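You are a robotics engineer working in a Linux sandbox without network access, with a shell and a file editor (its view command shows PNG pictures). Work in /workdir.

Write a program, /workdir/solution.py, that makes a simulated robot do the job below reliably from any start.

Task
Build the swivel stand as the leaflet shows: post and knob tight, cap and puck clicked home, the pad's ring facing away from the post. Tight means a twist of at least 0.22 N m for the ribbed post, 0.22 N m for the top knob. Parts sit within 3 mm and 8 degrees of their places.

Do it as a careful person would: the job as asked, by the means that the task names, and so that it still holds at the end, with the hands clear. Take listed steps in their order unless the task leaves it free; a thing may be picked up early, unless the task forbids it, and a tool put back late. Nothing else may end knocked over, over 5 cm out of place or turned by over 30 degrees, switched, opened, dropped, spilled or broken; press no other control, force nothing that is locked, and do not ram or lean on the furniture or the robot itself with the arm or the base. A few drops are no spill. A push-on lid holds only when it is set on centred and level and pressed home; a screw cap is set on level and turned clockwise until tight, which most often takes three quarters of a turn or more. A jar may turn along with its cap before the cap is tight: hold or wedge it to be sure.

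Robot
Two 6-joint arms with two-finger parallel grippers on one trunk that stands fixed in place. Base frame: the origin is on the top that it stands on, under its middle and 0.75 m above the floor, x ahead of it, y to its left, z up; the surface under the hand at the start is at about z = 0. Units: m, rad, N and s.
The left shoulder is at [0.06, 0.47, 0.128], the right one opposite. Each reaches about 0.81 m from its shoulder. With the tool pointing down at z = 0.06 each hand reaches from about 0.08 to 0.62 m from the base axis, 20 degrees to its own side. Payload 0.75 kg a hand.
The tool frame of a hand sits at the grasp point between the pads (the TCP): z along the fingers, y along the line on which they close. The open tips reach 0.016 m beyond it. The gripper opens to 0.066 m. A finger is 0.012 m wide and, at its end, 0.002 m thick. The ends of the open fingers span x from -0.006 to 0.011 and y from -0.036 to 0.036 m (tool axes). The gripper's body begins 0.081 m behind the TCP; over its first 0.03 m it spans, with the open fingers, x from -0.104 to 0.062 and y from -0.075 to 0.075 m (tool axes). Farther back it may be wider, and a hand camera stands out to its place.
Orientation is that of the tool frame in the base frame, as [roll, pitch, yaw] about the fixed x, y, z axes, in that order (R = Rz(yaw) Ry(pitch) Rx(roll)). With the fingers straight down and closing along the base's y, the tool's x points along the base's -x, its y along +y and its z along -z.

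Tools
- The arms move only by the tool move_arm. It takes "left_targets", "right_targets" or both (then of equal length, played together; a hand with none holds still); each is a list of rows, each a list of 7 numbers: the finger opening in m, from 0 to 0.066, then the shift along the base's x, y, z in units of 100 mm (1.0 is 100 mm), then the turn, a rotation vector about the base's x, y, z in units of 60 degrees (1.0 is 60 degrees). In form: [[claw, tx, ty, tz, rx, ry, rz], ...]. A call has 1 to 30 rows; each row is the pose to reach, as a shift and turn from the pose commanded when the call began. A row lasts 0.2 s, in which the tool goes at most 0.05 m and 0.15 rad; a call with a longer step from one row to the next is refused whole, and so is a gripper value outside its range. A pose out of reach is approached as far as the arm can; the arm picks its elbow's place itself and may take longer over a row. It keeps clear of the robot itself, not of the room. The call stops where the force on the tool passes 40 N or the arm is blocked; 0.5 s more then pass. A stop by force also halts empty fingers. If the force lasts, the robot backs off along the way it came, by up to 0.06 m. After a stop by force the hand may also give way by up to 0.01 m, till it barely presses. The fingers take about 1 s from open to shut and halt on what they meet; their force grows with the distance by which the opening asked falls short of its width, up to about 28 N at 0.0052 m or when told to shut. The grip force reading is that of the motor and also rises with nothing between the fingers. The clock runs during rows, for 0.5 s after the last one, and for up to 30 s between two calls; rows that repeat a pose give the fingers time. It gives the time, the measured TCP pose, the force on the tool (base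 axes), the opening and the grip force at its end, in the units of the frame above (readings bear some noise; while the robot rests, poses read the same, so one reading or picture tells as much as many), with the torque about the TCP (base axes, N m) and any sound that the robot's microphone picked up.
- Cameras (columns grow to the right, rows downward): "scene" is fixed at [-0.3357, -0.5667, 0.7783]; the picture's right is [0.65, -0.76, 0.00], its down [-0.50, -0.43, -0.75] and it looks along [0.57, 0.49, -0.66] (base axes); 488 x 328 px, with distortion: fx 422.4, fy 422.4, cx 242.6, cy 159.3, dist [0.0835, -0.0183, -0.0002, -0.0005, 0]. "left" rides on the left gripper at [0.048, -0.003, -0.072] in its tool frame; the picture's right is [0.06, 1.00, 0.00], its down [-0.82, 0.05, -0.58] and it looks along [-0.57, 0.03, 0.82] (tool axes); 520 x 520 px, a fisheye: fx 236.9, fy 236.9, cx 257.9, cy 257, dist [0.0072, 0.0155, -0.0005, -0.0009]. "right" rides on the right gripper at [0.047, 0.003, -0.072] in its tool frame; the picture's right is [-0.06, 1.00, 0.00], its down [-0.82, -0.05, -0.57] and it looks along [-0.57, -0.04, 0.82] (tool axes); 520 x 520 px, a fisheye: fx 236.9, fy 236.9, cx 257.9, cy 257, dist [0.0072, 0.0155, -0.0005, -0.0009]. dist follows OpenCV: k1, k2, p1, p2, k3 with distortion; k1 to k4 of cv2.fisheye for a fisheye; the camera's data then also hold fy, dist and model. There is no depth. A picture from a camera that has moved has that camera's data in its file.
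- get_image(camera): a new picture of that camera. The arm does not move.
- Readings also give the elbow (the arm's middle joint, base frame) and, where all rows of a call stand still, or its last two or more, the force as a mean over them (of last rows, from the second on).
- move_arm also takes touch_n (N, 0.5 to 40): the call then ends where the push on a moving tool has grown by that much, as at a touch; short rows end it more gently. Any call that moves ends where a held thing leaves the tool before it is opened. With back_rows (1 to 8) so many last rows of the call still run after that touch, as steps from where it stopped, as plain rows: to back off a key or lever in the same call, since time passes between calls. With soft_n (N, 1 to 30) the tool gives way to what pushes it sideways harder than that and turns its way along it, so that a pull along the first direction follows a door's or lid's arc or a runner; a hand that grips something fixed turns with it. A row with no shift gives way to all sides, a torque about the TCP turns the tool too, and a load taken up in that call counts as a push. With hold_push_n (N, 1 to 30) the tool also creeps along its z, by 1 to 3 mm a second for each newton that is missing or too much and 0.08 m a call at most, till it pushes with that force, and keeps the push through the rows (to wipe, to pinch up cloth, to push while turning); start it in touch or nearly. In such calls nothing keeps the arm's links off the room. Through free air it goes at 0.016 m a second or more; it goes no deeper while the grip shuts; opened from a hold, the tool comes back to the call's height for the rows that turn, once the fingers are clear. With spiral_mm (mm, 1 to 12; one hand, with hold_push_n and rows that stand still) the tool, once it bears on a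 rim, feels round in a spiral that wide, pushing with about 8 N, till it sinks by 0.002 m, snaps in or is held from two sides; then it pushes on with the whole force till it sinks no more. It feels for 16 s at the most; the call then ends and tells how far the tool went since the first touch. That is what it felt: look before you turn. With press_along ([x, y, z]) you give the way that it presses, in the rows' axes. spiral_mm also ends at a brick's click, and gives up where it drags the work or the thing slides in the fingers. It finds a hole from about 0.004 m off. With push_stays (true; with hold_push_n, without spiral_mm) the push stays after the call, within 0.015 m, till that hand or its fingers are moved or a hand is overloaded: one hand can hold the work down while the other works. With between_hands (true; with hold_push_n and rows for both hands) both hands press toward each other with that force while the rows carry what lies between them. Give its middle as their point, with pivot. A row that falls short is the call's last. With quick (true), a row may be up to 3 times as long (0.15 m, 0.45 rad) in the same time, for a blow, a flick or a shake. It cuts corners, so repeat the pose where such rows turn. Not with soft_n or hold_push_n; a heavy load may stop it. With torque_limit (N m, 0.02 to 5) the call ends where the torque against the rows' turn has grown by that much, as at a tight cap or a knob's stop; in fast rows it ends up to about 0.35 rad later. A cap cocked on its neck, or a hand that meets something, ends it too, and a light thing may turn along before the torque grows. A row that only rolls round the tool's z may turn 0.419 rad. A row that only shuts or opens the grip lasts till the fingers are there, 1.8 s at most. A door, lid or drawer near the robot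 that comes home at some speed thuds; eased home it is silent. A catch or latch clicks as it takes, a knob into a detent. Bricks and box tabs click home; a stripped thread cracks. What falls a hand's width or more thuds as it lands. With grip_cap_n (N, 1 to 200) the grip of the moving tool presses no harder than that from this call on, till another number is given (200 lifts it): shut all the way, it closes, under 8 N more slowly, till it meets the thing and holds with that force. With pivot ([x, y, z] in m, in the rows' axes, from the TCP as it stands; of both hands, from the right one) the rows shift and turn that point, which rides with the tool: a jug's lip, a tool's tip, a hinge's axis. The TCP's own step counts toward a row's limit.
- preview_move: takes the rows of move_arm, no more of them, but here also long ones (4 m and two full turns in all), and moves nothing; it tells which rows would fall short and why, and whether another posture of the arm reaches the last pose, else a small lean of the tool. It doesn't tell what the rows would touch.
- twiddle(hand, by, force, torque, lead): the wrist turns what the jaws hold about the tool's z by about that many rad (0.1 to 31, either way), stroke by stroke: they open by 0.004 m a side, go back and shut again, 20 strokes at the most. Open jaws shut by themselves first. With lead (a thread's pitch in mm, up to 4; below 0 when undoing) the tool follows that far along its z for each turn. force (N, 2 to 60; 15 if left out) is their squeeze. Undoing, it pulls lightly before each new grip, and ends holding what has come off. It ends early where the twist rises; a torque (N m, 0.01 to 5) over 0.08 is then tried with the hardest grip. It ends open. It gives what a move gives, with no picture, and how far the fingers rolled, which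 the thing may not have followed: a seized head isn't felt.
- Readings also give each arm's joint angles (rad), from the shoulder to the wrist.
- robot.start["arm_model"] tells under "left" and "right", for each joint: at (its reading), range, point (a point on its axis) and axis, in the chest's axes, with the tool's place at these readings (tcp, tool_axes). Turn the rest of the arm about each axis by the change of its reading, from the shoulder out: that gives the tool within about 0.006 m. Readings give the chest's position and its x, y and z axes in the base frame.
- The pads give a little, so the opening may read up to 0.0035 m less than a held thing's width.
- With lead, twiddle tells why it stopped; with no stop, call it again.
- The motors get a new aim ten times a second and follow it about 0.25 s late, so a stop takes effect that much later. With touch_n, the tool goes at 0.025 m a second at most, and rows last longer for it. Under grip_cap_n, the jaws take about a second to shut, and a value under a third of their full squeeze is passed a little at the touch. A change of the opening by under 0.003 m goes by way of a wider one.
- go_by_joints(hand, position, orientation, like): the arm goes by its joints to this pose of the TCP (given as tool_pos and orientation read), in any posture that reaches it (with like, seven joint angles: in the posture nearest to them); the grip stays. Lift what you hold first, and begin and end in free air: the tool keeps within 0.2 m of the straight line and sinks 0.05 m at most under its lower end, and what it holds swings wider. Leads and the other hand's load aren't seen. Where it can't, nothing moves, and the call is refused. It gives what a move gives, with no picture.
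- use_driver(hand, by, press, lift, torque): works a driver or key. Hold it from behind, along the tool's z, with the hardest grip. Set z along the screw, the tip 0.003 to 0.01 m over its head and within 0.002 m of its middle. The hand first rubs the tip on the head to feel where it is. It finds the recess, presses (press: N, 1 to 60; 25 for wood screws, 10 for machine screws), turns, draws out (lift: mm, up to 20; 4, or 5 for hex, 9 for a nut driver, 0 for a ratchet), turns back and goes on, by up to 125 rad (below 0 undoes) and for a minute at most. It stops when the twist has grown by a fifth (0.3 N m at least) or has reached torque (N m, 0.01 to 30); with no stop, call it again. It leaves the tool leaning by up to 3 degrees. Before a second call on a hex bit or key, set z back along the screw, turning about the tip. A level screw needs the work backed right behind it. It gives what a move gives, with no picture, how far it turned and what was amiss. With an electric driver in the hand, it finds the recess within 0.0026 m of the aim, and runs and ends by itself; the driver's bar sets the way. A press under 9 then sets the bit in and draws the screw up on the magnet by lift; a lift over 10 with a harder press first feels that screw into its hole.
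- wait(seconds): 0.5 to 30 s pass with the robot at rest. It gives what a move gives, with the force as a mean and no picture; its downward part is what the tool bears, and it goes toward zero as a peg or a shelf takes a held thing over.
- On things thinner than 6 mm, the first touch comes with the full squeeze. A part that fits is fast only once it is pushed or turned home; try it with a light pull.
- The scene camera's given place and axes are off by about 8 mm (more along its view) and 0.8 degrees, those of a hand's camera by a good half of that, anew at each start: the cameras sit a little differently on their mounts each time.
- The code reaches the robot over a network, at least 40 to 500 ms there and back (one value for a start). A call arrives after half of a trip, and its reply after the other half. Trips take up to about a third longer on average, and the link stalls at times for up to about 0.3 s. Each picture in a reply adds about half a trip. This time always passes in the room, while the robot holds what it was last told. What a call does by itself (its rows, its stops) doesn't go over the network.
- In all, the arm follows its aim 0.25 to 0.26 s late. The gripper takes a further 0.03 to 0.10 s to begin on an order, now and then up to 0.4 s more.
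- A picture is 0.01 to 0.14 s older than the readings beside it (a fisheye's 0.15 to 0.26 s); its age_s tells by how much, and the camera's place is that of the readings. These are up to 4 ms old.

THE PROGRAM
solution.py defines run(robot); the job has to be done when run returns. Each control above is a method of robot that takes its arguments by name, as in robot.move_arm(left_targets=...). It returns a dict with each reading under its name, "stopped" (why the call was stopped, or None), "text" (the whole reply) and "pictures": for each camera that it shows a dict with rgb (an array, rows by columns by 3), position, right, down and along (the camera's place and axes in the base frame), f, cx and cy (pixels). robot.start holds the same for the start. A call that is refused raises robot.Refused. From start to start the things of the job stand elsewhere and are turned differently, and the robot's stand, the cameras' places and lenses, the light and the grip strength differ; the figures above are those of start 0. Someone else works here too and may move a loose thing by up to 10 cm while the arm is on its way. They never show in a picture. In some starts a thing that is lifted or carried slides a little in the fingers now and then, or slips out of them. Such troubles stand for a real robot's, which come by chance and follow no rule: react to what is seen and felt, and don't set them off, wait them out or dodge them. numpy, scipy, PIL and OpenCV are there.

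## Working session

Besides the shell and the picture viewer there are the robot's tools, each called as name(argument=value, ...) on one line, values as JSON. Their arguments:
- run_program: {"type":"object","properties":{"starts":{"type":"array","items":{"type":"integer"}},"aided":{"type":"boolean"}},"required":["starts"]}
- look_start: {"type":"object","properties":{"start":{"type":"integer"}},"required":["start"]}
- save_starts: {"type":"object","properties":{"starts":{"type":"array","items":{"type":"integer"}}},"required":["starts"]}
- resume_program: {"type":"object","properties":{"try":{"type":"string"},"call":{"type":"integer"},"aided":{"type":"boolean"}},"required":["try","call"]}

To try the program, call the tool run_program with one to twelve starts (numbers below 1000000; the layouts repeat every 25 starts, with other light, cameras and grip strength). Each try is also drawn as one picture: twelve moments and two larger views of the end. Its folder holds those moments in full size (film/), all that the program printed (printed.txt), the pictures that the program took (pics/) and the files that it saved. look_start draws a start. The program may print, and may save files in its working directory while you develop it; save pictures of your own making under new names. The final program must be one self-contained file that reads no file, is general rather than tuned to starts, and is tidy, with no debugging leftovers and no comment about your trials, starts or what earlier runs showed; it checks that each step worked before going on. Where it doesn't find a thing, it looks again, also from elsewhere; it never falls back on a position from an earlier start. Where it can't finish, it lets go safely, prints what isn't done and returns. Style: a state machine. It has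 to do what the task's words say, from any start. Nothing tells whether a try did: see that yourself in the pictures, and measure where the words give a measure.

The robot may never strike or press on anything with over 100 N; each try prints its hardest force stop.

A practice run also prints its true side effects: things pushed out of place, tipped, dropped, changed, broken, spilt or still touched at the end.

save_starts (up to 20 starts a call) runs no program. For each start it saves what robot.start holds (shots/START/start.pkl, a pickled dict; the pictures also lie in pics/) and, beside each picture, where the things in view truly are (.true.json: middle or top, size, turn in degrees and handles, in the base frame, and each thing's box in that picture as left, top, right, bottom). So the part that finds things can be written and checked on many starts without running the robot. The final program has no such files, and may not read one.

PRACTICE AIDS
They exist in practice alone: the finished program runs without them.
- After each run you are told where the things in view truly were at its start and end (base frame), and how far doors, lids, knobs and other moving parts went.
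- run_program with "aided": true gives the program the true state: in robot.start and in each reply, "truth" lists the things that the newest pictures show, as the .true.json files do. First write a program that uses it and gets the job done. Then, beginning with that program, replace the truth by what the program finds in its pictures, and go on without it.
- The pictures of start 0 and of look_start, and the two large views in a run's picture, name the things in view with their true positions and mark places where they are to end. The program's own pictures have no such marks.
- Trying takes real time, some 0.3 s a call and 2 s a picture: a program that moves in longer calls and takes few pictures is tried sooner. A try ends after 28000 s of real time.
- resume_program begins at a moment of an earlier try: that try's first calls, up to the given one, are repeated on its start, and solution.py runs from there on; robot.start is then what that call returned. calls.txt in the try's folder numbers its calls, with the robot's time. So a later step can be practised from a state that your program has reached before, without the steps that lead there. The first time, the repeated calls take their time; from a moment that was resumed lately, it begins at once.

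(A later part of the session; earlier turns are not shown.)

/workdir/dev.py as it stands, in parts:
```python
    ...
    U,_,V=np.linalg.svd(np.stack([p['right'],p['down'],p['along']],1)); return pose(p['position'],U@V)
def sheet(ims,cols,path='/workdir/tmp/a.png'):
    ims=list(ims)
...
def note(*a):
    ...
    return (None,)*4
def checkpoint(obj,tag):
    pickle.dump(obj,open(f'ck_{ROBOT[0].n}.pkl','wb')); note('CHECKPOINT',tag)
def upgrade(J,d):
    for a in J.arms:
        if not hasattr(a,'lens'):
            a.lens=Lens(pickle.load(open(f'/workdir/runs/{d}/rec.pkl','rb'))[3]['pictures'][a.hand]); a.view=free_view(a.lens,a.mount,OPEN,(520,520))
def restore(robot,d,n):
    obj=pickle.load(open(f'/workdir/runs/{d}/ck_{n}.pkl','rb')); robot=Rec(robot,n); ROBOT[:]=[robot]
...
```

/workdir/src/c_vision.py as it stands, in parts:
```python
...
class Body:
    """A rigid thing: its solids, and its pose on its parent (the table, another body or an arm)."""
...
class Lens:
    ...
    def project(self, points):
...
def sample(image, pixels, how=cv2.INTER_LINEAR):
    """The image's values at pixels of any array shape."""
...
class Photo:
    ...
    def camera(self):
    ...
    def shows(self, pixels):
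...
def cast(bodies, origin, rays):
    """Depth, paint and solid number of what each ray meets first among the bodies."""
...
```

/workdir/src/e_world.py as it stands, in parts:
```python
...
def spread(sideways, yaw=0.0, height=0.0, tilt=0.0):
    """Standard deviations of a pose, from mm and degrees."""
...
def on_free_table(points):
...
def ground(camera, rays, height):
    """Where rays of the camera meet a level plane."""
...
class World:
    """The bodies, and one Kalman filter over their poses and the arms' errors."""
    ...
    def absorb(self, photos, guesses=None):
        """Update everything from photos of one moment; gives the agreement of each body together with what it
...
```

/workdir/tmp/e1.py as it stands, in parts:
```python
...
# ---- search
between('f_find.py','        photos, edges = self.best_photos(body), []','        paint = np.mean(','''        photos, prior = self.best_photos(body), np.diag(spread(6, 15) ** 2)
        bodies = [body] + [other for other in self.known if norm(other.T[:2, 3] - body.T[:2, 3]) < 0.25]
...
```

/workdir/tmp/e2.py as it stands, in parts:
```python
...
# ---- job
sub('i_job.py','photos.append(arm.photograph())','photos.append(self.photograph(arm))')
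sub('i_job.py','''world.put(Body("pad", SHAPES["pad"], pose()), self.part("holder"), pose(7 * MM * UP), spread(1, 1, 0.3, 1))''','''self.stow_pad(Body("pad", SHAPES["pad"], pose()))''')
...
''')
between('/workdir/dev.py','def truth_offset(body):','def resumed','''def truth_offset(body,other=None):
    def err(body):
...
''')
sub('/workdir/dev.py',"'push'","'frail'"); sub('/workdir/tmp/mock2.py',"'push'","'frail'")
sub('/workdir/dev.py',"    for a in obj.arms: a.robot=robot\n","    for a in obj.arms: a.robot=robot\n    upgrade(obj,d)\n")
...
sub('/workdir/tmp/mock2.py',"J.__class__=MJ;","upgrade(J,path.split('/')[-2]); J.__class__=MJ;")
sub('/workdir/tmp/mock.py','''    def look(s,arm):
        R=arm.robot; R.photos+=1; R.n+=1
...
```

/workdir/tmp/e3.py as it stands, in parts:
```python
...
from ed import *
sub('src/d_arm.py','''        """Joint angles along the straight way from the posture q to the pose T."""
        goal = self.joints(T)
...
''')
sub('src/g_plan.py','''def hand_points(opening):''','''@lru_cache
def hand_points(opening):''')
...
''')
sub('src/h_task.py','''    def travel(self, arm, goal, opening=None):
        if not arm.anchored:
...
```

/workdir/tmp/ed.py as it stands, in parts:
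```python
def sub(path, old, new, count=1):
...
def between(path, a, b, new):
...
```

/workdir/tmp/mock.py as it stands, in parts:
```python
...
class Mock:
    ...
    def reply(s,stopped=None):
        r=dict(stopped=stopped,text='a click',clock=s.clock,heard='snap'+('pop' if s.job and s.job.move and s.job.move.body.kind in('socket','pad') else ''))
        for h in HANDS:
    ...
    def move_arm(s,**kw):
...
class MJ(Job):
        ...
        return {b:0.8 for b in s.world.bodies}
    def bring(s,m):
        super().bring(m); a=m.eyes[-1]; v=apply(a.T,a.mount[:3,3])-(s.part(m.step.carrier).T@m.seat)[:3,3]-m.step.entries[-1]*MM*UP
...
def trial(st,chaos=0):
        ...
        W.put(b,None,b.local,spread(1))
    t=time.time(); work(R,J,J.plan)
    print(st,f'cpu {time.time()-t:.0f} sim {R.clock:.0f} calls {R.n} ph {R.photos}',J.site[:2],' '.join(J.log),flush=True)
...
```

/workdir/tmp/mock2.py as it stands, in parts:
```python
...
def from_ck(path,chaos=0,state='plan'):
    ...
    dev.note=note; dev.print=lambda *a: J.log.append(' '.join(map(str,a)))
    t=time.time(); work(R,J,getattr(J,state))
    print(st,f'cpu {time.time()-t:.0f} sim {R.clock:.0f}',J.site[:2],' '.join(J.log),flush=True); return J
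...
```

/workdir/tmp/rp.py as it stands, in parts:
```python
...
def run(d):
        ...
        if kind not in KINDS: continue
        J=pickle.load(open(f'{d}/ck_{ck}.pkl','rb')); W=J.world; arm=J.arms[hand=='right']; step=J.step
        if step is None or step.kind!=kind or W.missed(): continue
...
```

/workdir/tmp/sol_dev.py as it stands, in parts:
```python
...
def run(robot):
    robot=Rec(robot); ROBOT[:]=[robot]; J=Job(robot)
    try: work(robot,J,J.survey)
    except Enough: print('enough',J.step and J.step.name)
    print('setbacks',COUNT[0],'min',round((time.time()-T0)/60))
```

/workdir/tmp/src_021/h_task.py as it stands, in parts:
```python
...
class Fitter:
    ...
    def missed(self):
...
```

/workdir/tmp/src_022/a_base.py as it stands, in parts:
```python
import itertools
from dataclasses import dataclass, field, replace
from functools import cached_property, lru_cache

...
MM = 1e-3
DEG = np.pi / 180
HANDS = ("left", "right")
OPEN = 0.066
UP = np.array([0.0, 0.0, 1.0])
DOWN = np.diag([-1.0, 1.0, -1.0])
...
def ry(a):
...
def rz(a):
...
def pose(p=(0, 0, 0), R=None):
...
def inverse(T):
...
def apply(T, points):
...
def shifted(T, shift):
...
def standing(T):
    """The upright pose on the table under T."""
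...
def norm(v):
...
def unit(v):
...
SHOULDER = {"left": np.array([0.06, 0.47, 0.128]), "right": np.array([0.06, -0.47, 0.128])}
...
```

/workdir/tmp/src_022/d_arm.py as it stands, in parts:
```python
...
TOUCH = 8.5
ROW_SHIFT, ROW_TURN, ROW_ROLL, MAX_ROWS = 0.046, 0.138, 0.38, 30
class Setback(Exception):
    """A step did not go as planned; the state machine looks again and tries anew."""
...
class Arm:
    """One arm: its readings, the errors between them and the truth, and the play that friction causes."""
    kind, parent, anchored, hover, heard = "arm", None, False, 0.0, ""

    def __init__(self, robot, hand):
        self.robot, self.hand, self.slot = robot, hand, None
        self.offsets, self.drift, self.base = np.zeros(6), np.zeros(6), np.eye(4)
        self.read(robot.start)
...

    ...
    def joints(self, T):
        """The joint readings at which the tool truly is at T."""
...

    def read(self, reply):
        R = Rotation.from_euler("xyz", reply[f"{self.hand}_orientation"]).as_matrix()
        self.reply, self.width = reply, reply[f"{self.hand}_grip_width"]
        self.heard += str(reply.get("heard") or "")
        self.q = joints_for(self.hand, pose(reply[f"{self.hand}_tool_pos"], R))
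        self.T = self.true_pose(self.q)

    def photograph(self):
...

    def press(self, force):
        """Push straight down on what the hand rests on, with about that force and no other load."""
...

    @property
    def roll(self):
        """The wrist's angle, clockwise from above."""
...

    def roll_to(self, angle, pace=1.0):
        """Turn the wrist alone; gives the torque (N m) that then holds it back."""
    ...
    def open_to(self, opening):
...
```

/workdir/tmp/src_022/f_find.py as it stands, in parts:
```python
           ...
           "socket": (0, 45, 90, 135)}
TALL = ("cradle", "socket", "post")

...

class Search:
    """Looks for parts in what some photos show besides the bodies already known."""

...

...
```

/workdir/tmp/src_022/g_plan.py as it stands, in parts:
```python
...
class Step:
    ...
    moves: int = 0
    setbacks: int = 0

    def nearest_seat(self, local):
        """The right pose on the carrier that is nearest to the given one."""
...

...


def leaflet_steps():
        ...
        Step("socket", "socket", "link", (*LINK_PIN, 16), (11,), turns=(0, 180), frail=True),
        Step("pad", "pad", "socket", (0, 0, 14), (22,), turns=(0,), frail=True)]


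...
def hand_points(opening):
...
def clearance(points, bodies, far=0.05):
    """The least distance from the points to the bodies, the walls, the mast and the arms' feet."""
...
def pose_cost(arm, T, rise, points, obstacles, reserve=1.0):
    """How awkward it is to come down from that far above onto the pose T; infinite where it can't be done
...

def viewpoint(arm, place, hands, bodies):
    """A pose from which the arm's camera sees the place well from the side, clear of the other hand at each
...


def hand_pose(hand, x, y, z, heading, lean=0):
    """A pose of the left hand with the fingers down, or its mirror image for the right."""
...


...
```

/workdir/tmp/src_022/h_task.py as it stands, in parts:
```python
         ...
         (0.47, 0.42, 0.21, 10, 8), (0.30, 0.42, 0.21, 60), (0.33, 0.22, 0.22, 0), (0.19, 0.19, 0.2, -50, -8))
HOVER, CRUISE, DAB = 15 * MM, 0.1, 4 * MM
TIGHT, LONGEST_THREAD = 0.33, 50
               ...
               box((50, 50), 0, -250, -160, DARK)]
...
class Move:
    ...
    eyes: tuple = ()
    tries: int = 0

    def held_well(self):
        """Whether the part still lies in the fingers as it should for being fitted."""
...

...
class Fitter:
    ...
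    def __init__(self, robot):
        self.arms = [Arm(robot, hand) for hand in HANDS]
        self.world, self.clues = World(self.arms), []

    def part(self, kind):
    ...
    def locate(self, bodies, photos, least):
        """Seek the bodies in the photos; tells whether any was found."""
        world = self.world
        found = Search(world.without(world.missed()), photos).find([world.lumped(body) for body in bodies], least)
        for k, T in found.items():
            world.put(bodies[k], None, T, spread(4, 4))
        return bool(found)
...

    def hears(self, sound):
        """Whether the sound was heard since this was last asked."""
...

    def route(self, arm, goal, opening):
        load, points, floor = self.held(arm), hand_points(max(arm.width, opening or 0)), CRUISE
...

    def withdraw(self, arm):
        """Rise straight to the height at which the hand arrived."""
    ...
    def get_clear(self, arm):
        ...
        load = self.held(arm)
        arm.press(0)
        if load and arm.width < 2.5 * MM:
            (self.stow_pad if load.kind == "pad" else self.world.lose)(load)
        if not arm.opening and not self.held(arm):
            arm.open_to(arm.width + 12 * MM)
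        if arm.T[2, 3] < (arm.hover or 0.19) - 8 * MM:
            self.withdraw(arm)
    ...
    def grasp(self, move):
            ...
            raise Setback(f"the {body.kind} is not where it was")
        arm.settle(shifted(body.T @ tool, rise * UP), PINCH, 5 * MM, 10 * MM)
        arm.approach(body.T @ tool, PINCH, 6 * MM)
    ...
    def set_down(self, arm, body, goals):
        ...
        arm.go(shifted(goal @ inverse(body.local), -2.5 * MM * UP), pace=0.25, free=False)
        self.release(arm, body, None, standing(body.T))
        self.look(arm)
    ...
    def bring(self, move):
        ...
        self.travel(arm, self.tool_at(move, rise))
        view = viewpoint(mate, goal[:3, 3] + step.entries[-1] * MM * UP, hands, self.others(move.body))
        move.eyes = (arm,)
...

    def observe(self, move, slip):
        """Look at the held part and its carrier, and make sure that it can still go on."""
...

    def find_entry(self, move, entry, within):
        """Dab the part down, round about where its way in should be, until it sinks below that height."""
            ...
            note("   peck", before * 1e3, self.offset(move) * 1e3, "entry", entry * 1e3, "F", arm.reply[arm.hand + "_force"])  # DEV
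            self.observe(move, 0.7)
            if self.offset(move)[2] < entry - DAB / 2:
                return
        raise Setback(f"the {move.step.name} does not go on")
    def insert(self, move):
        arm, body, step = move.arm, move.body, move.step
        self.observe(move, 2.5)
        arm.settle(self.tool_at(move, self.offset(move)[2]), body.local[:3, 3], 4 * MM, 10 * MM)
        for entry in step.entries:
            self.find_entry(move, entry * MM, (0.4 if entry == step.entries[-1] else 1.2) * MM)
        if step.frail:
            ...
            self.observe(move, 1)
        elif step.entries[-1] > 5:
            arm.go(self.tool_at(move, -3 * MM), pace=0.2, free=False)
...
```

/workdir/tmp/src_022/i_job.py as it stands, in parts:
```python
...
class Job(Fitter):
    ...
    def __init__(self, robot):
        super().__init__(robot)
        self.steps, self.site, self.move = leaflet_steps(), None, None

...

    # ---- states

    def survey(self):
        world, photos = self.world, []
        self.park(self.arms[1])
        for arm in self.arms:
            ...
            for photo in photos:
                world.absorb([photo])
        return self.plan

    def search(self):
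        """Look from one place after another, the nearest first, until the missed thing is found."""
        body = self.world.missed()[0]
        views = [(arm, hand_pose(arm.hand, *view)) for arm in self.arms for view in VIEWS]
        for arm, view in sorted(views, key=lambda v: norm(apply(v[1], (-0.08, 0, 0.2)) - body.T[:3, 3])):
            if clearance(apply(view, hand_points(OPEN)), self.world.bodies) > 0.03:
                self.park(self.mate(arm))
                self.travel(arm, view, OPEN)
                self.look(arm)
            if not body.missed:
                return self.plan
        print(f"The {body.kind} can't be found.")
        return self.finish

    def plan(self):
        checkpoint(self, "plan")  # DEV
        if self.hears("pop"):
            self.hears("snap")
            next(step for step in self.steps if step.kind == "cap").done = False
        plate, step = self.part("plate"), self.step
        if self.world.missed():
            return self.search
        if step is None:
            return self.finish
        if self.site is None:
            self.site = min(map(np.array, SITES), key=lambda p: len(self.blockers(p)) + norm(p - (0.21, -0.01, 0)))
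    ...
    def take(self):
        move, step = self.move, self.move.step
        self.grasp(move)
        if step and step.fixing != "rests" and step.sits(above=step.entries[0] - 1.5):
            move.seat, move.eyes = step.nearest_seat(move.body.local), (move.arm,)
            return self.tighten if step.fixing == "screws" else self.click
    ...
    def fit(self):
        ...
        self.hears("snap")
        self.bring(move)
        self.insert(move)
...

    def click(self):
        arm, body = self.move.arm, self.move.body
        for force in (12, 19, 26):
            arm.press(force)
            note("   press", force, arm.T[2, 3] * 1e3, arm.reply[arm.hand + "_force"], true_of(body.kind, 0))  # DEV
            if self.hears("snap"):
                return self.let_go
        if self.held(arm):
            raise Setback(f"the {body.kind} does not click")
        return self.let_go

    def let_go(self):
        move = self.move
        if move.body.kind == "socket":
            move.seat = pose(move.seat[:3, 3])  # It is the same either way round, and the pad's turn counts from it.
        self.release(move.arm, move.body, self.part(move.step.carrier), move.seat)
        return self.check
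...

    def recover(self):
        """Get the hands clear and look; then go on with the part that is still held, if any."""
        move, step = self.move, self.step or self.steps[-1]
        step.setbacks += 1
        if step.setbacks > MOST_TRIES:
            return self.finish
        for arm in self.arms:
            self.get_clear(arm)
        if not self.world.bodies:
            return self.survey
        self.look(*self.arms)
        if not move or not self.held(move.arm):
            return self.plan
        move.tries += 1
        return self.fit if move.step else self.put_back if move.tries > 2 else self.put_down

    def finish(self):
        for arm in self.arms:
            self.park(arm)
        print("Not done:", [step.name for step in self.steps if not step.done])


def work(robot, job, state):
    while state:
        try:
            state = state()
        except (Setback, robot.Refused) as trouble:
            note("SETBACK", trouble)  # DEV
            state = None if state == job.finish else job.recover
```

```bash
cd /workdir; export OPENBLAS_NUM_THREADS=1; cat > tmp/e7.py <<'E'
import sys; sys.path.insert(0,'/workdir/tmp')
from ed import *
sub('a_base.py','import itertools\n','import itertools\nimport re\n')
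# sounds
sub('d_arm.py','''    kind, parent, anchored, hover, heard = "arm", None, False, 0.0, ""

    def __init__(self, robot, hand):
        self.robot, self.hand, self.slot = robot, hand, None
''','''    kind, parent, anchored, hover = "arm", None, False, 0.0

    def __init__(self, robot, hand, sounds):
        self.robot, self.hand, self.sounds, self.slot = robot, hand, sounds, None
''')
sub('d_arm.py','''        self.heard += str(reply.get("heard") or "")
''','''        self.listen(reply)
''',2)
sub('d_arm.py','''    def read(self, reply):''','''    def listen(self, reply):
        self.sounds.extend(re.findall("snap|pop", str(reply.get("heard"))))

    def read(self, reply):''')
sub('d_arm.py','''    @property
    def roll(self):''','''    def sink(self, depth):
        """Go down by that much, or until a touch."""
        rows = [[self.opening, 0, 0, -10 * way, 0, 0, 0] for way in np.linspace(0, depth, MAX_ROWS)]
        self.read(self.robot.move_arm(**{f"{self.hand}_targets": rows}, touch_n=TOUCH))
        self.aim = self.q + self.bias

    @property
    def roll(self):''')
between('h_task.py','    def hears(self','    def route(','')
sub('h_task.py','''        self.arms = [Arm(robot, hand) for hand in HANDS]
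        self.world, self.clues = World(self.arms), []
''','''        self.steps, self.sounds, self.clues = leaflet_steps(), [], []
        self.arms = [Arm(robot, hand, self.sounds) for hand in HANDS]
        self.world = World(self.arms)
''')
sub('i_job.py','self.steps, self.site, self.move = leaflet_steps(), None, None','self.site, self.move, self.overview = None, None, []')
sub('h_task.py','''    tries: int = 0
''','''    tries: int = 0
    sounds_before: int = 0
''')
sub('g_plan.py','''    setbacks: int = 0
''','''    setbacks: int = 0
    silent_presses: int = 0
''')
sub('i_job.py','''        if self.hears("pop"):
            self.hears("snap")
            next(step for step in self.steps if step.kind == "cap").done = False
''','''        self.reopen_popped()
''')
sub('i_job.py','''    # ---- states
''','''    def reopen_popped(self):
        """If fewer parts are clicked home than should be, the likeliest one is to be pressed again."""
        home = [step for step in reversed(self.steps) if step.fixing == "clicks" and step.done]
        suspect = min(home, key=lambda step: step.silent_presses, default=None)
        if home and self.sounds.count("snap") - self.sounds.count("pop") < len(home) and suspect.silent_presses < 2:
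            suspect.done = False

    # ---- states
''')
sub('i_job.py','''        self.hears("snap")
        self.bring(move)''','''        self.bring(move)''')
sub('i_job.py','''        self.grasp(move)
''','''        self.grasp(move)
        move.sounds_before = len(self.sounds)
''')
between('i_job.py','    def click(self)','    def let_go','''    def click(self):
        move = self.move
        for force in (12, 19, 26):
            if not self.has_clicked(move):
                move.arm.press(force)
                note("   press", force, move.arm.T[2, 3] * 1e3, move.arm.reply[move.arm.hand + "_force"])  # DEV
        if not self.has_clicked(move):
            if self.held(move.arm):
                raise Setback(f"the {move.body.kind} does not click")
            move.step.silent_presses += 1
        return self.let_go

''')
sub('i_job.py','''        self.release(move.arm, move.body, self.part(move.step.carrier), move.seat)''','''        move.arm.press(5 if move.step.fixing == "clicks" else 0)
        self.release(move.arm, move.body, self.part(move.step.carrier), move.seat)''')
sub('h_task.py','''        arm.press(0)
        arm.open_to(arm.width + 12 * MM)
        self.world.put(body, parent''','''        arm.open_to(arm.width + 12 * MM)
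        self.world.put(body, parent''')
sub('h_task.py','''        self.release(arm, body, None, standing(body.T))''','''        arm.press(0)
        self.release(arm, body, None, standing(body.T))''')
sub('h_task.py','''    def route(''','''    def has_clicked(self, move):
        return self.sounds[move.sounds_before:][-1:] == ["snap"]

    def route(''')
# viewpoints
between('g_plan.py','def viewpoint(','def hand_pose','''def viewpoint(arm, place, across, hands, bodies):
    """A pose from which the arm's camera sees the place well against the table, looking square to the vector
    across and clear of the other hand at each of its stations; None if there is none."""
    spots = place + np.array(list(itertools.product((-15, 15), (-15, 15), (-10, 25)))) * MM
    ahead, points, best, least = place - SHOULDER[arm.hand], hand_points(OPEN), None, np.inf
    for distance, swing, slope in itertools.product(np.arange(0.15, 0.34, 0.03), range(-75, 76, 15), (20, 35)):
        facing = rz(np.arctan2(ahead[1], ahead[0]) + swing * DEG)
        eye = place - distance * (facing @ ry(slope * DEG))[:, 0]
        cost = 20 * distance + 0.01 * (slope + abs(swing)) + (facing[:, 0] @ across) ** 2
        if cost < least:
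            hidden = cast(bodies, eye, unit(spots - eye))[0] < norm(spots - eye) - 0.04
            cost += 3 * hidden.mean() + 1.5 * (1 - on_free_table(ground(pose(eye), unit(spots - eye), 0)).mean())
        for lean, roll in itertools.product((10, 25, 40), range(-90, 91, 30)) if cost < least else ():
            T = pose(eye, facing @ ry(-lean * DEG) @ DOWN @ rz(roll * DEG)) @ pose(-arm.mount[:3, 3])
            sights = unit(apply(inverse(T @ arm.mount), np.vstack([spots, place * [1, 1, 0]])))
            shown = sample(arm.view, arm.lens.project(sights), cv2.INTER_NEAREST) * (sights[:, 2] > 0.5)
            total = cost + 6 * (1 - shown.mean()) + 3 * (1 - sights[:, 2].mean())
            if shown.mean() > 0.7 and total < least and arm.joints(T)[0] < 1.6 and clearance(apply(T, points), hands) > 0.035:
                total += 0.5 * pose_cost(arm, shifted(T, -0.02 * UP), 0.06, points, bodies, 8)
                if total < least:
                    best, least = T, total
    return best


''')
between('h_task.py','''        view = viewpoint(mate''','''    def observe''','''        move.eyes, place = (arm,), goal[:3, 3] + step.entries[-1] * MM * UP
        # A hand's own camera tells least along the tool's x; past the pad it sees nothing of the seat.
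        for across in (3 * hands[0].T[:3, :2] if step.kind == "pad" else hands[0].T[:3, :1]).T:
            slip = 2.5 if len(move.eyes) == 1 else 0
            if self.watch(mate, place, across, hands):
                move.eyes = (arm, mate)
            self.observe(move, slip)

''')
sub('h_task.py','''    def withdraw(self''','''    def watch(self, arm, place, across, hands):
        """Take the arm's camera to where it sees the place from the side; tells whether it got there."""
        view = viewpoint(arm, place, across, hands, self.others(self.held(self.mate(arm))))
        if view is None or not self.route(arm, view, OPEN):
            return False
        self.travel(arm, view, OPEN)
        note("   watch", (apply(view, arm.mount[:3, 3]) - place) * 1e3, arm.q)  # DEV
        return True

    def withdraw(self''')
sub('h_task.py','''        self.observe(move, 2.5)
        arm.settle''','''        arm.settle''')
sub('g_plan.py','(0, 0, 14), (22,)','(0, 0, 14), (22, 12)')
# shallow entries
sub('h_task.py','''            self.observe(move, 0.7)
            if self.offset(move)[2] < entry - DAB / 2:
''','''            if entry < SHALLOW and self.offset(move)[2] > entry - DAB / 2 and norm(self.offset(move)[:2]) < 1.5 * MM:
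                self.coax(arm)
                note("   coax", self.offset(move) * 1e3)  # DEV
            self.observe(move, 0.7)
            if self.offset(move)[2] < entry - DAB / 2 or self.has_clicked(move):
''')
sub('h_task.py','''    def find_entry(''','''    @staticmethod
    def coax(arm):
        """Push and wriggle, so that a bevel that rests on a rim slides in."""
        arm.press(11)
        for twist in (0.1, -0.2, 0.1):
            arm.roll_to(arm.roll + twist)
        arm.press(4)

    def find_entry(''')
sub('h_task.py','elif step.entries[-1] > 5:','elif step.entries[-1] * MM > SHALLOW:')
sub('h_task.py','HOVER, CRUISE, DAB = 15 * MM, 0.1, 4 * MM','HOVER, CRUISE, DAB, SHALLOW = 15 * MM, 0.1, 4 * MM, 5 * MM')
sub('h_task.py','(0.4 if entry == step.entries[-1] else 1.2)','(0.4 if entry == step.entries[-1] or step.frail else 1.2)')
# discs
sub('f_find.py','''class Search:''','''def dimmest(body, bodies, photos):
    """The least brightness in the photos of a disc's top, against that of the table round it."""
    ring, ratios = np.array([rz(a * DEG)[:, 0] for a in range(0, 360, 15)]), [1.0]
    top, beside = apply(body.T, (6 * ring + 12 * UP) * MM), apply(body.T, 32 * MM * ring)
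    for photo in photos:
        eye, levels = photo.camera[:3, 3], []
        for points in (top, beside):
            pixels = photo.lens.project(apply(inverse(photo.camera), points))
            plain = (photo.shows(pixels) & (cast(bodies, eye, unit(points - eye))[0] > norm(points - eye) - 0.01)
                     & ((sample(photo.clutter, pixels) > 0.5) == (points is top)))
            levels += [np.median(sample(photo.colour, pixels)[plain, 2])] if plain.mean() > 0.5 else []
        if len(levels) == 2 and unit(eye - body.T[:3, 3])[2] > 0.3:
            ratios.append(levels[0] / levels[1] / WHITE_TO_TABLE)
    return min(ratios)


class Search:''')
sub('f_find.py','''TALL = (''','''WHITE_TO_TABLE = 1.25
TALL = (''')
sub('i_job.py','''        world, photos = self.world, []
''','''        world, photos = self.world, self.overview
''')
sub('i_job.py','''                world.absorb([photo])
        return self.plan
''','''                world.absorb([photo])
        return self.tell_puck

    def tell_puck(self):
        """The puck is shaped much like a slug, but it is white from every side, and steel only where it mirrors
        a lamp. Discs that leave a doubt are looked at from the side."""
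        world = self.world
        if world.missed():
            return self.search
        discs = [body for body in world.bodies if body.kind in ("slug", "puck")]
        whiteness = {body: dimmest(body, world.bodies, self.overview) for body in discs}
        for arm, body in itertools.product(self.arms, sorted(discs, key=whiteness.get)):
            if min(whiteness[body], sorted(whiteness.values())[-2]) > 0.68:
                if self.watch(arm, body.T[:3, 3], np.zeros(3), [Body("hand", HAND_SOLIDS, self.mate(arm).T)]):
                    self.look(arm)
                    whiteness[body] = min(whiteness[body], dimmest(body, world.bodies, [self.photograph(arm)]))
                    self.park(arm)
        note("   whiteness", [(body.kind, round(float(w), 2)) for body, w in whiteness.items()])  # DEV
        puck, whitest = self.part("puck"), max(discs, key=whiteness.get)
        for body, T in ((puck, whitest.T), (whitest, puck.T)):
            world.put(body, None, T, spread(2, 2))
        self.overview = []
        return self.plan
''')
sub('i_job.py','''        if step is None:
            return self.finish
''','''        if self.overview:
            return self.tell_puck
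        if step is None or step.setbacks > MOST_TRIES:
            return self.finish
''')
sub('i_job.py','''        world = self.world
        if world.missed():
            return self.search
        discs''','''        world = self.world
        discs''')
sub('i_job.py','''        return self.tell_puck

    def tell_puck''','''        return self.plan

    def tell_puck''')
# giving up
between('i_job.py','    def recover(self)',None,'''    def recover(self):
        """Get the hands clear and look; then go on with the part that is still held, if any."""
        move, step = self.move, self.step or self.steps[-1]
        step.setbacks += 1
        if step.setbacks > MOST_TRIES + 3:
            return self.finish
        for arm in self.arms:
            self.get_clear(arm)
        if not self.world.bodies:
            return self.survey
        self.look(*self.arms)
        if not move or not self.held(move.arm):
            return self.plan
        move.tries += 1
        return self.fit if move.step else self.put_back if move.tries > 2 else self.put_down

    def finish(self):
        """Set down whatever is still held, and take the hands away."""
        for arm in self.arms:
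            load = self.held(arm)
            if load:
                arm.sink(load.T[2, 3] + 5 * MM)
                self.release(arm, load, None, load.T)
        for arm in self.arms:
            self.park(arm)

    def work(self, state):
        while state:
            try:
                state = state()
            except (Setback, self.arms[0].robot.Refused) as trouble:
                note("SETBACK", trouble)  # DEV
                if False:  # DEV
                    print(f"Setback: {trouble}.")  # DEDENT
                state = None if state == self.finish else self.recover


def run(robot):
    job = Job(robot)
    job.work(job.survey)
    undone = [step.name for step in job.steps if not step.done]
    print(f"Not done: {', '.join(undone)}." if undone else "The stand is built.")
''')
sub('/workdir/tmp/mock.py','work(R,J,J.plan)','J.work(J.plan)')
sub('/workdir/tmp/mock2.py','work(R,J,getattr(J,state))','J.work(getattr(J,state)); J.log.append("UNDONE "+J.step.name if J.step else "ok")')
sub('/workdir/tmp/mock.py',"heard='snap'+('pop' if s.job and s.job.move and s.job.move.body.kind in('socket','pad') else ''))","heard='')")
sub('/workdir/tmp/mock.py','''    def bring(s,m):''','''    def click(s):
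        s.sounds.append('snap'); return super().click()
    def check(s):
        if s.move.step.frail: s.sounds.append('pop')
        return super().check()
    def watch(s,a,place,*r):
        ok=super().watch(a,place,*r); v=apply(a.T,a.mount[:3,3])-place
        if not ok: s.log.append('(blind)')
        elif os.environ.get('V'): s.log.append(f'({norm(v)*100:.0f},{np.arctan2(v[1],v[0])/DEG:.0f},{np.arcsin(unit(v)[2])/DEG:.0f},o{np.arccos(-unit(v)@(a.T@a.mount)[:3,2])/DEG:.0f})')
        return ok
    def old_bring(s,m):''')
sub('/workdir/dev.py','''def upgrade(J,d):
    for a in J.arms:
''','''def upgrade(J,d):
    if not hasattr(J,'sounds'): J.sounds=['snap']*sum(s.done and s.fixing=='clicks' for s in J.steps); J.overview=[]
    for a in J.arms:
        a.sounds=J.sounds
''')
sub('/workdir/dev.py','''def checkpoint(obj,tag):
''','''def checkpoint(obj,tag):
    if obj.overview: return
''')
sub('/workdir/tmp/rp.py',"W=J.world; arm=","upgrade(J,d[5:]); W=J.world; arm=")
sub('/workdir/tmp/sol_dev.py',"work(robot,J,J.survey)","J.work(J.survey)")
sub('/workdir/tmp/sol_dev.py',"print('setbacks'","print('next',J.step and J.step.name,'sounds',''.join(s[0] for s in J.sounds),'setbacks'")
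E
python3 tmp/e7.py; (V=1 python3 tmp/mock2.py runs/022_start105 runs/022_start114 runs/021_start1 > tmp/m1.txt 2>&1 &  V=1 python3 tmp/mock2.py runs/022_start111 runs/022_start117 runs/021_start3 >tmp/m2.txt 2>&1; wait); cat tmp/m1.txt tmp/m2.txt | cut -c1-1500
```

```text
105 cpu 29 sim 1011 [ 0.18 -0.01] glide>:r cap>:l plate>:l slug:r (30,78,20,o33) slug:l (33,-101,35,o15) slug:l (24,-42,35,o39) slug:l (33,-109,35,o15) cover:l (27,-30,20,o33) trim:l (33,-105,35,o5) post>:l20 post:l (33,-105,35,o5) glide:l10 (30,-105,20,o15) collar:r (24,29,20,o33) glide:r (27,74,20,o46) knob:r (33,59,35,o5) cradle:r (27,95,20,o46) link>:r link:r10 (24,91,35,o38) puck:r (30,80,20,o33) cap:l10 (30,-110,20,o15) socket:r (27,68,20,o46) cap:r pad:r (18,83,20,o33) (27,23,20,o43) cap:r30 ok
114 cpu 26 sim 996 [0.18 0.01] glide>:l cap>:r plate>:l slug:l (24,-62,35,o46) slug:l (33,-101,35,o29) slug:l (24,-71,35,o38) slug:l (33,-107,35,o29) cover:l (27,-44,20,o43) trim:l (33,-104,35,o5) post>:l10 post:l (33,-89,35,o5) glide:l (33,-104,35,o5) collar:r (24,75,20,o46) glide:l (33,-104,35,o5) knob:r (33,60,35,o5) cradle:r10 (24,80,20,o46) link:r (24,93,35,o46) puck:r10 (24,80,20,o46) cap:r (33,78,35,o5) socket:r (33,54,35,o33) cap:r pad:r (24,84,35,o39) (24,24,20,o43) cap:r30 ok
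1 cpu 28 sim 953 [ 0.26 -0.02] puck>:l plate>:l slug:l (30,-126,35,o23) slug:l (24,-81,35,o39) slug:l (27,-133,35,o44) slug:l (24,-71,35,o39) cover:l (27,-144,35,o31) trim:l (24,-144,35,o47) post:l (33,-114,35,o6) glide:r (27,142,35,o23) collar:r (21,82,20,o46) glide:r (27,142,35,o23) knob:r (27,82,20,o46) cradle:r20 (24,103,20,o46) link>:r link:r (24,99,35,o38) puck:l (27,-146,35,o24) cap:r (27,114,35,o30) socket:r (24,91,20,o46) cap:r pad:r (21,91,35,o38) (15,136,20,o46) cap:r30 ok
111 cpu 27 sim 929 [0.19 0.  ] plate>:l slug:r (33,94,20,o33) slug:l (27,-101,35,o52) slug:l (24,-44,35,o39) slug:l (33,-110,35,o15) cover:l (33,-105,20,o19) trim:l (33,-105,35,o5) post:l (33,-105,35,o5) glide:r10 (24,90,20,o47) collar:r (27,90,20,o47) glide:r (27,75,20,o47) knob>:r10 knob:r (33,60,35,o5) cradle:r (27,97,20,o47) link:r (21,77,20,o47) puck:r10 (24,82,20,o47) cap:r20 (24,107,35,o47) socket:r20 (21,84,20,o47) cap:r pad:r (24,69,35,o39) (24,24,20,o43) cap:r30 ok
117 cpu 28 sim 964 [ 0.19 -0.02] link>:l20 knob>:l plate>:l slug:l (24,-63,35,o39) slug:l (33,-102,35,o15) slug:l (24,-59,35,o39) slug:l (30,-110,35,o33) cover:l (33,-106,35,o20) trim:r (27,30,20,o34) post:l (33,-106,35,o5) glide:r10 (30,75,20,o47) collar:r (27,75,20,o47) glide:r10 (27,75,35,o47) knob:l (30,-106,20,o15) cradle:r (27,81,20,o47) link:l10 (27,-112,35,o20) puck:l30 (18,-65,20,o46) cap:r (33,77,35,o6) socket:r20 (24,84,35,o39) cap:r pad:r (21,84,35,o39) (27,24,20,o43) cap:r30 ok
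3 cpu 27 sim 921 [ 0.24 -0.01] plate>:l slug:l (27,-52,35,o33) slug:l (27,-107,35,o29) slug:l (27,-51,35,o23) slug:l10 (24,-116,35,o53) cover:l (33,-111,35,o29) trim:l10 (27,-141,35,o33) post:l (33,-111,35,o5) glide:l (33,-111,20,o5) collar:r (27,81,20,o46) glide:l (33,-111,20,o5) knob:r (33,81,35,o5) cradle:r10 (21,87,20,o46) link:r (24,81,35,o38) puck:r10 (24,57,35,o38) cap:r (27,141,35,o46) socket:r (27,74,20,o46) cap:r pad:r (18,74,20,o46) (15,134,20,o46) cap:r30 ok
```

```bash
cd /workdir; ls; ls tmp | head -100; wc -l src/*.py dev.py; cat tmp/sol_dev.py; cat dev.py
```

```text
__pycache__
dev.py
explib.py
geo.py
kin.py
pics
runs
shots
solution.py
src
start0
tmp
W2.pkl
a.png
ba.py
ba2.py
c.py
coll.py
dbg1.py
dbg2.py
e1.py
e2.py
e3.py
e4.py
e5.py
e6.py
e7.py
ed.py
ev.py
f.py
f1.py
f2.py
f3.py
fing.py
fit2.py
h.py
j.py
k.py
km.py
lay.py
lf.py
m1.txt
m2.txt
mem.log
mock.py
mock2.py
mounts.pkl
n.sh
near.py
o.py
pk.py
r1.py
rp.pkl
rp.py
s1.py
s2.py
s3.py
s4.py
s5.py
s6.py
s7.py
s8.py
s9.py
see.py
sheet.py
slide.py
sol_dev.py
src_021
src_022
sv
t.py
tab.py
v.py
w.py
why.py
x.py
   161 src/a_base.py
   145 src/b_shapes.py
   280 src/c_vision.py
   241 src/d_arm.py
   239 src/e_world.py
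   148 src/f_find.py
   225 src/g_plan.py
   389 src/h_task.py
   263 src/i_job.py
   132 dev.py
  2223 total
import sys; sys.path.insert(0,'/workdir')
import dev
from dev import *
T0=time.time(); COUNT=[0]; plain=dev.note
class Enough(Exception): pass
def counted(*a):
    plain(*a); COUNT[0]+=a[0]=='SETBACK'
    if COUNT[0]>9 or time.time()-T0>100*60: raise Enough
dev.note=counted
def run(robot):
    robot=Rec(robot); ROBOT[:]=[robot]; J=Job(robot)
    try: J.work(J.survey)
    except Enough: print('enough',J.step and J.step.name)
    print('next',J.step and J.step.name,'sounds',''.join(s[0] for s in J.sounds),'setbacks',COUNT[0],'min',round((time.time()-T0)/60))
import glob,pickle,sys,time
for f in sorted(glob.glob('/workdir/src/*.py')): exec(compile(open(f).read(),f,'exec'))
np.set_printoptions(precision=2,suppress=True,linewidth=200)
def readpose(r,h): return pose(r[h+'_tool_pos'],Rotation.from_euler('xyz',r[h+'_orientation']).as_matrix())
def campose(p): 
    U,_,V=np.linalg.svd(np.stack([p['right'],p['down'],p['along']],1)); return pose(p['position'],U@V)
def sheet(ims,cols,path='/workdir/tmp/a.png'):
    ims=list(ims)
    while len(ims)%cols: ims.append(np.zeros_like(ims[0]))
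    cv2.imwrite(path,np.vstack([np.hstack(ims[i:i+cols]) for i in range(0,len(ims),cols)]))
def overlay(rgb,lens,cam,E,k=2,gamma=0.6):
    im=cv2.resize((255*(rgb[...,::-1]/255.)**gamma).astype(np.uint8),None,fx=k,fy=k,interpolation=cv2.INTER_CUBIC)
    for b,e in E.items():
        u=lens.project(apply(inverse(cam)@b.T,e.points)); r=e.errors(cam,b.T)
        for (x,y),v in zip((u+.5)*k-.5,r): cv2.circle(im,(int(x*16),int(y*16)),16,(0,255,0) if abs(v)<.6 else (0,255,255) if abs(v)<1.2 else (0,0,255),-1,cv2.LINE_AA,4)
    return im
def crop_overlay(rgb,lens,cam,E,b,n=400,pad=12):
    u=lens.project(apply(inverse(cam)@b.T,E[b].points)) if len(E[b].points) else lens.project(apply(inverse(cam)@b.T,np.zeros((1,3))))
    c=(u.max(0)+u.min(0))/2; h=(u.max(0)-u.min(0)).max()/2+pad; k=n/2/h
    M=np.array([[k,0,n/2-k*c[0]],[0,k,n/2-k*c[1]]])
    im=cv2.warpAffine((255*(rgb[...,::-1]/255.)**.6).astype(np.uint8),M,(n,n),flags=cv2.INTER_CUBIC)
    for bb,e in E.items():
        u=lens.project(apply(inverse(cam)@bb.T,e.points)); r=e.errors(cam,bb.T)
        for (x,y),v in zip(u*k+M[:,2],r): cv2.circle(im,(int(x*16),int(y*16)),18,(0,255,0) if abs(v)<.6 else (0,255,255) if abs(v)<1.2 else (0,0,255),-1,cv2.LINE_AA,4)
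    return im[::-1,::-1].copy()
MOVES=[]
def trace_move(arm,start,goal,heading,run,free):
    MOVES.append(dict(h=arm.hand,start=start,goal=goal,heading=heading,run=run,free=free,q=arm.q,aim=arm.aim.copy(),bias=arm.bias.copy(),slack=arm.slack.copy(),F=np.r_[arm.reply[arm.hand+'_force'],arm.reply[arm.hand+'_torque']],t=arm.reply['clock']))
class Rec:
    "records every call, so that a try can be replayed offline"
    def __init__(s,robot,n=0):
        s.r=robot; s.start=robot.start; s.Refused=robot.Refused; s.n=n; s.f=open('rec.pkl','wb'); s.truth=robot.start.get('truth'); s.dump('start',{},robot.start)
    def dump(s,name,kw,r):
        r=dict(r); r['pictures']={c:{**p,'rgb':cv2.imencode('.png',p['rgb'])[1]} for c,p in (r.get('pictures') or {}).items()}
        pickle.dump((s.n,name,kw,r),s.f); s.f.flush()
    def __getattr__(s,name):
        if name.startswith('_') or name in('r',): raise AttributeError(name)
        def call(**kw):
            r=getattr(s.r,name)(**kw); s.n+=1; s.dump(name,kw,r)
            if r.get('truth'): s.truth=r['truth']
            for line in r['text'].split('\n'):
                if name!='get_image' and not re.match(r'(clock|left_|right_|chest|stops so far|(left|right) joints allow)',line): note('      TEXT',line[:200])
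            return r
        return call
    def __getstate__(s): return {'n':s.n}
    def __setstate__(s,d): s.__dict__.update(d)
def load_rec(d):
    f=open(d+'/rec.pkl','rb'); out=[]
    while True:
        try: out.append(pickle.load(f))
        except Exception: return out
def decoded(r):
    r=dict(r); r['pictures']={c:{**p,'rgb':cv2.imdecode(p['rgb'],1)} for c,p in r['pictures'].items()}; return r
class Replay:
    Refused=KeyError
    def __init__(s,d,n=None):
        s.L=load_rec(d); s.start=decoded(s.L[0][3]); s.n0=s.L[0][0]; s.n=s.n0 if n is None else n
    def __getattr__(s,name):
        if name.startswith('_') or name=='L': raise AttributeError(name)
        def call(**kw):
            s.n+=1; n,nm,k,r=s.L[s.n-s.n0]; assert nm==name,(n,nm,name); return decoded(r)
        return call
def trace_photo(*a): pass
NAMES={'round base plate':'plate','steel slug':'slug','base cover':'cover','silver trim ring':'trim','white glide ring':'glide','two armed collar':'collar','pinned link':'link','pad socket':'socket','ring marked pad':'pad','watch cradle':'cradle','ribbed post':'post','top knob':'knob','red pin cap':'cap','white watch puck':'puck'}
def truth_bodies(T):
    B=[]
    for t in T:
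        if t['name'] not in NAMES: continue
        k=NAMES[t['name']]; R=rz(t['yaw']*DEG); B.append(Body(k,SHAPES[k],pose(np.r_[t['centre'][:2],t['foot_top_z'][0]]+R[:,0]*{'collar':-0.0155,'link':0.0445}.get(k,0),R)))
    return B
def survey_of(d,n=16):
    R=Replay(d); A={h:Arm(R,h) for h in HANDS}; P=[]
    for k,name,kw,r in R.L:
        if name=='get_image' and len(P)<n: R.n=k-1; P.append(A[kw['camera']].photograph())
    import json
    return World(list(A.values())),P,truth_bodies(json.load(open(f'/workdir/shots/{int(d.split("start")[-1])%25}/pics/000_scene.true.json'))['things'])
import os,re
LOG=None
def note(*a):
    global LOG
    if LOG is None: LOG=open('notes.txt','w') if '/runs/' in os.getcwd() else sys.stdout
    print(f'[{ROBOT[0].n if ROBOT else ""}]',*[round(float(x),3) if isinstance(x,float) else x for x in a],file=LOG,flush=True)
ROBOT=[]
def trace_photo(views,ag):
    if ROBOT and '/runs/' in os.getcwd():
        for i,(photo,edges) in enumerate(views.items()):
            with open('looks.pkl','ab') as f: pickle.dump((ROBOT[0].n-len(views)+1+i,photo.camera,[(b.kind,b.T,isinstance(b.parent,Arm),e.points.astype('f'),e.errors(photo.camera,b.T).astype('f'),ag.get(b)) for b,e in edges.items()]),f)
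def true_of(kind,near):
    T=[t for t in (ROBOT[0].truth or []) if NAMES.get(t['name'])==kind]
    if T:
        t=min(T,key=lambda t:norm(np.array(t['centre'])-near)); return t['centre'],t['foot_top_z'],t['yaw'],t['tilt']
    return (None,)*4
def checkpoint(obj,tag):
    if obj.overview: return
    pickle.dump(obj,open(f'ck_{ROBOT[0].n}.pkl','wb')); note('CHECKPOINT',tag)
def upgrade(J,d):
    if not hasattr(J,'sounds'): J.sounds=['snap']*sum(s.done and s.fixing=='clicks' for s in J.steps); J.overview=[]
    for a in J.arms:
        a.sounds=J.sounds
        if not hasattr(a,'lens'):
            a.lens=Lens(pickle.load(open(f'/workdir/runs/{d}/rec.pkl','rb'))[3]['pictures'][a.hand]); a.view=free_view(a.lens,a.mount,OPEN,(520,520))
def restore(robot,d,n):
    obj=pickle.load(open(f'/workdir/runs/{d}/ck_{n}.pkl','rb')); robot=Rec(robot,n); ROBOT[:]=[robot]
    for a in obj.arms: a.robot=robot
    upgrade(obj,d)
    return obj
def show_looks(d,ns,cols=3,n=520,crop=None,dots=True):
    R={k:r for k,name,kw,r in load_rec(d) if name=='get_image'}; L={}; f=open(d+'/looks.pkl','rb')
    while True:
        try: x=pickle.load(f); L[x[0]]=x
        except Exception: break
    ims=[]
    for k in ns:
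        k=max(j for j in R if j<=k); p=list(decoded(R[k])['pictures'].values())[0]; lens=Lens(p); cx,cy,h=crop or (260,260,260); s=n/2/h; M=np.array([[-s,0,n/2+s*cx],[0,-s,n/2+s*cy]])
        im=cv2.warpAffine((255*(p['rgb'][...,::-1]/255.)**.65).astype(np.uint8),M,(n,n),flags=cv2.INTER_CUBIC)
        if k in L and dots:
            for kind,T,held,pts,err,ag in L[k][2]:
                for (x,y),v in zip(lens.project(apply(inverse(L[k][1])@T,pts))*-s+M[:,2],err): cv2.circle(im,(int(x*16),int(y*16)),13,(0,255,0) if abs(v)<.6 else (0,255,255) if abs(v)<1.2 else (0,0,255),-1,cv2.LINE_AA,4)
        cv2.putText(im,str(k),(3,18),0,.6,(0,255,255),1); ims.append(im)
    sheet(ims,cols)

def truth_offset(body,other=None):
    def err(body):
        B=[b for b in truth_bodies(ROBOT[0].truth or []) if b.kind==body.kind]
        return (body.T-min(B,key=lambda b:norm(b.T[:3,3]-body.T[:3,3])).T)[:3,3] if B else np.nan*UP
    return 'err '+str(((err(body)-(err(other) if other else 0))*1e3).round(1))+f' tilt {tilt_of(body.T)/DEG:.1f}/{true_of(body.kind,body.T[:3,3])[3]}'
def resumed(robot,d,n):
    J=restore(robot,d,n)
    for old,new in zip(J.steps,leaflet_steps()):
        for k in ('seat','entries','turns','fixing','carrier','frail'): setattr(old,k,getattr(new,k))
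    for b in J.world.bodies: b.solids=SHAPES[b.kind]
    return J
```

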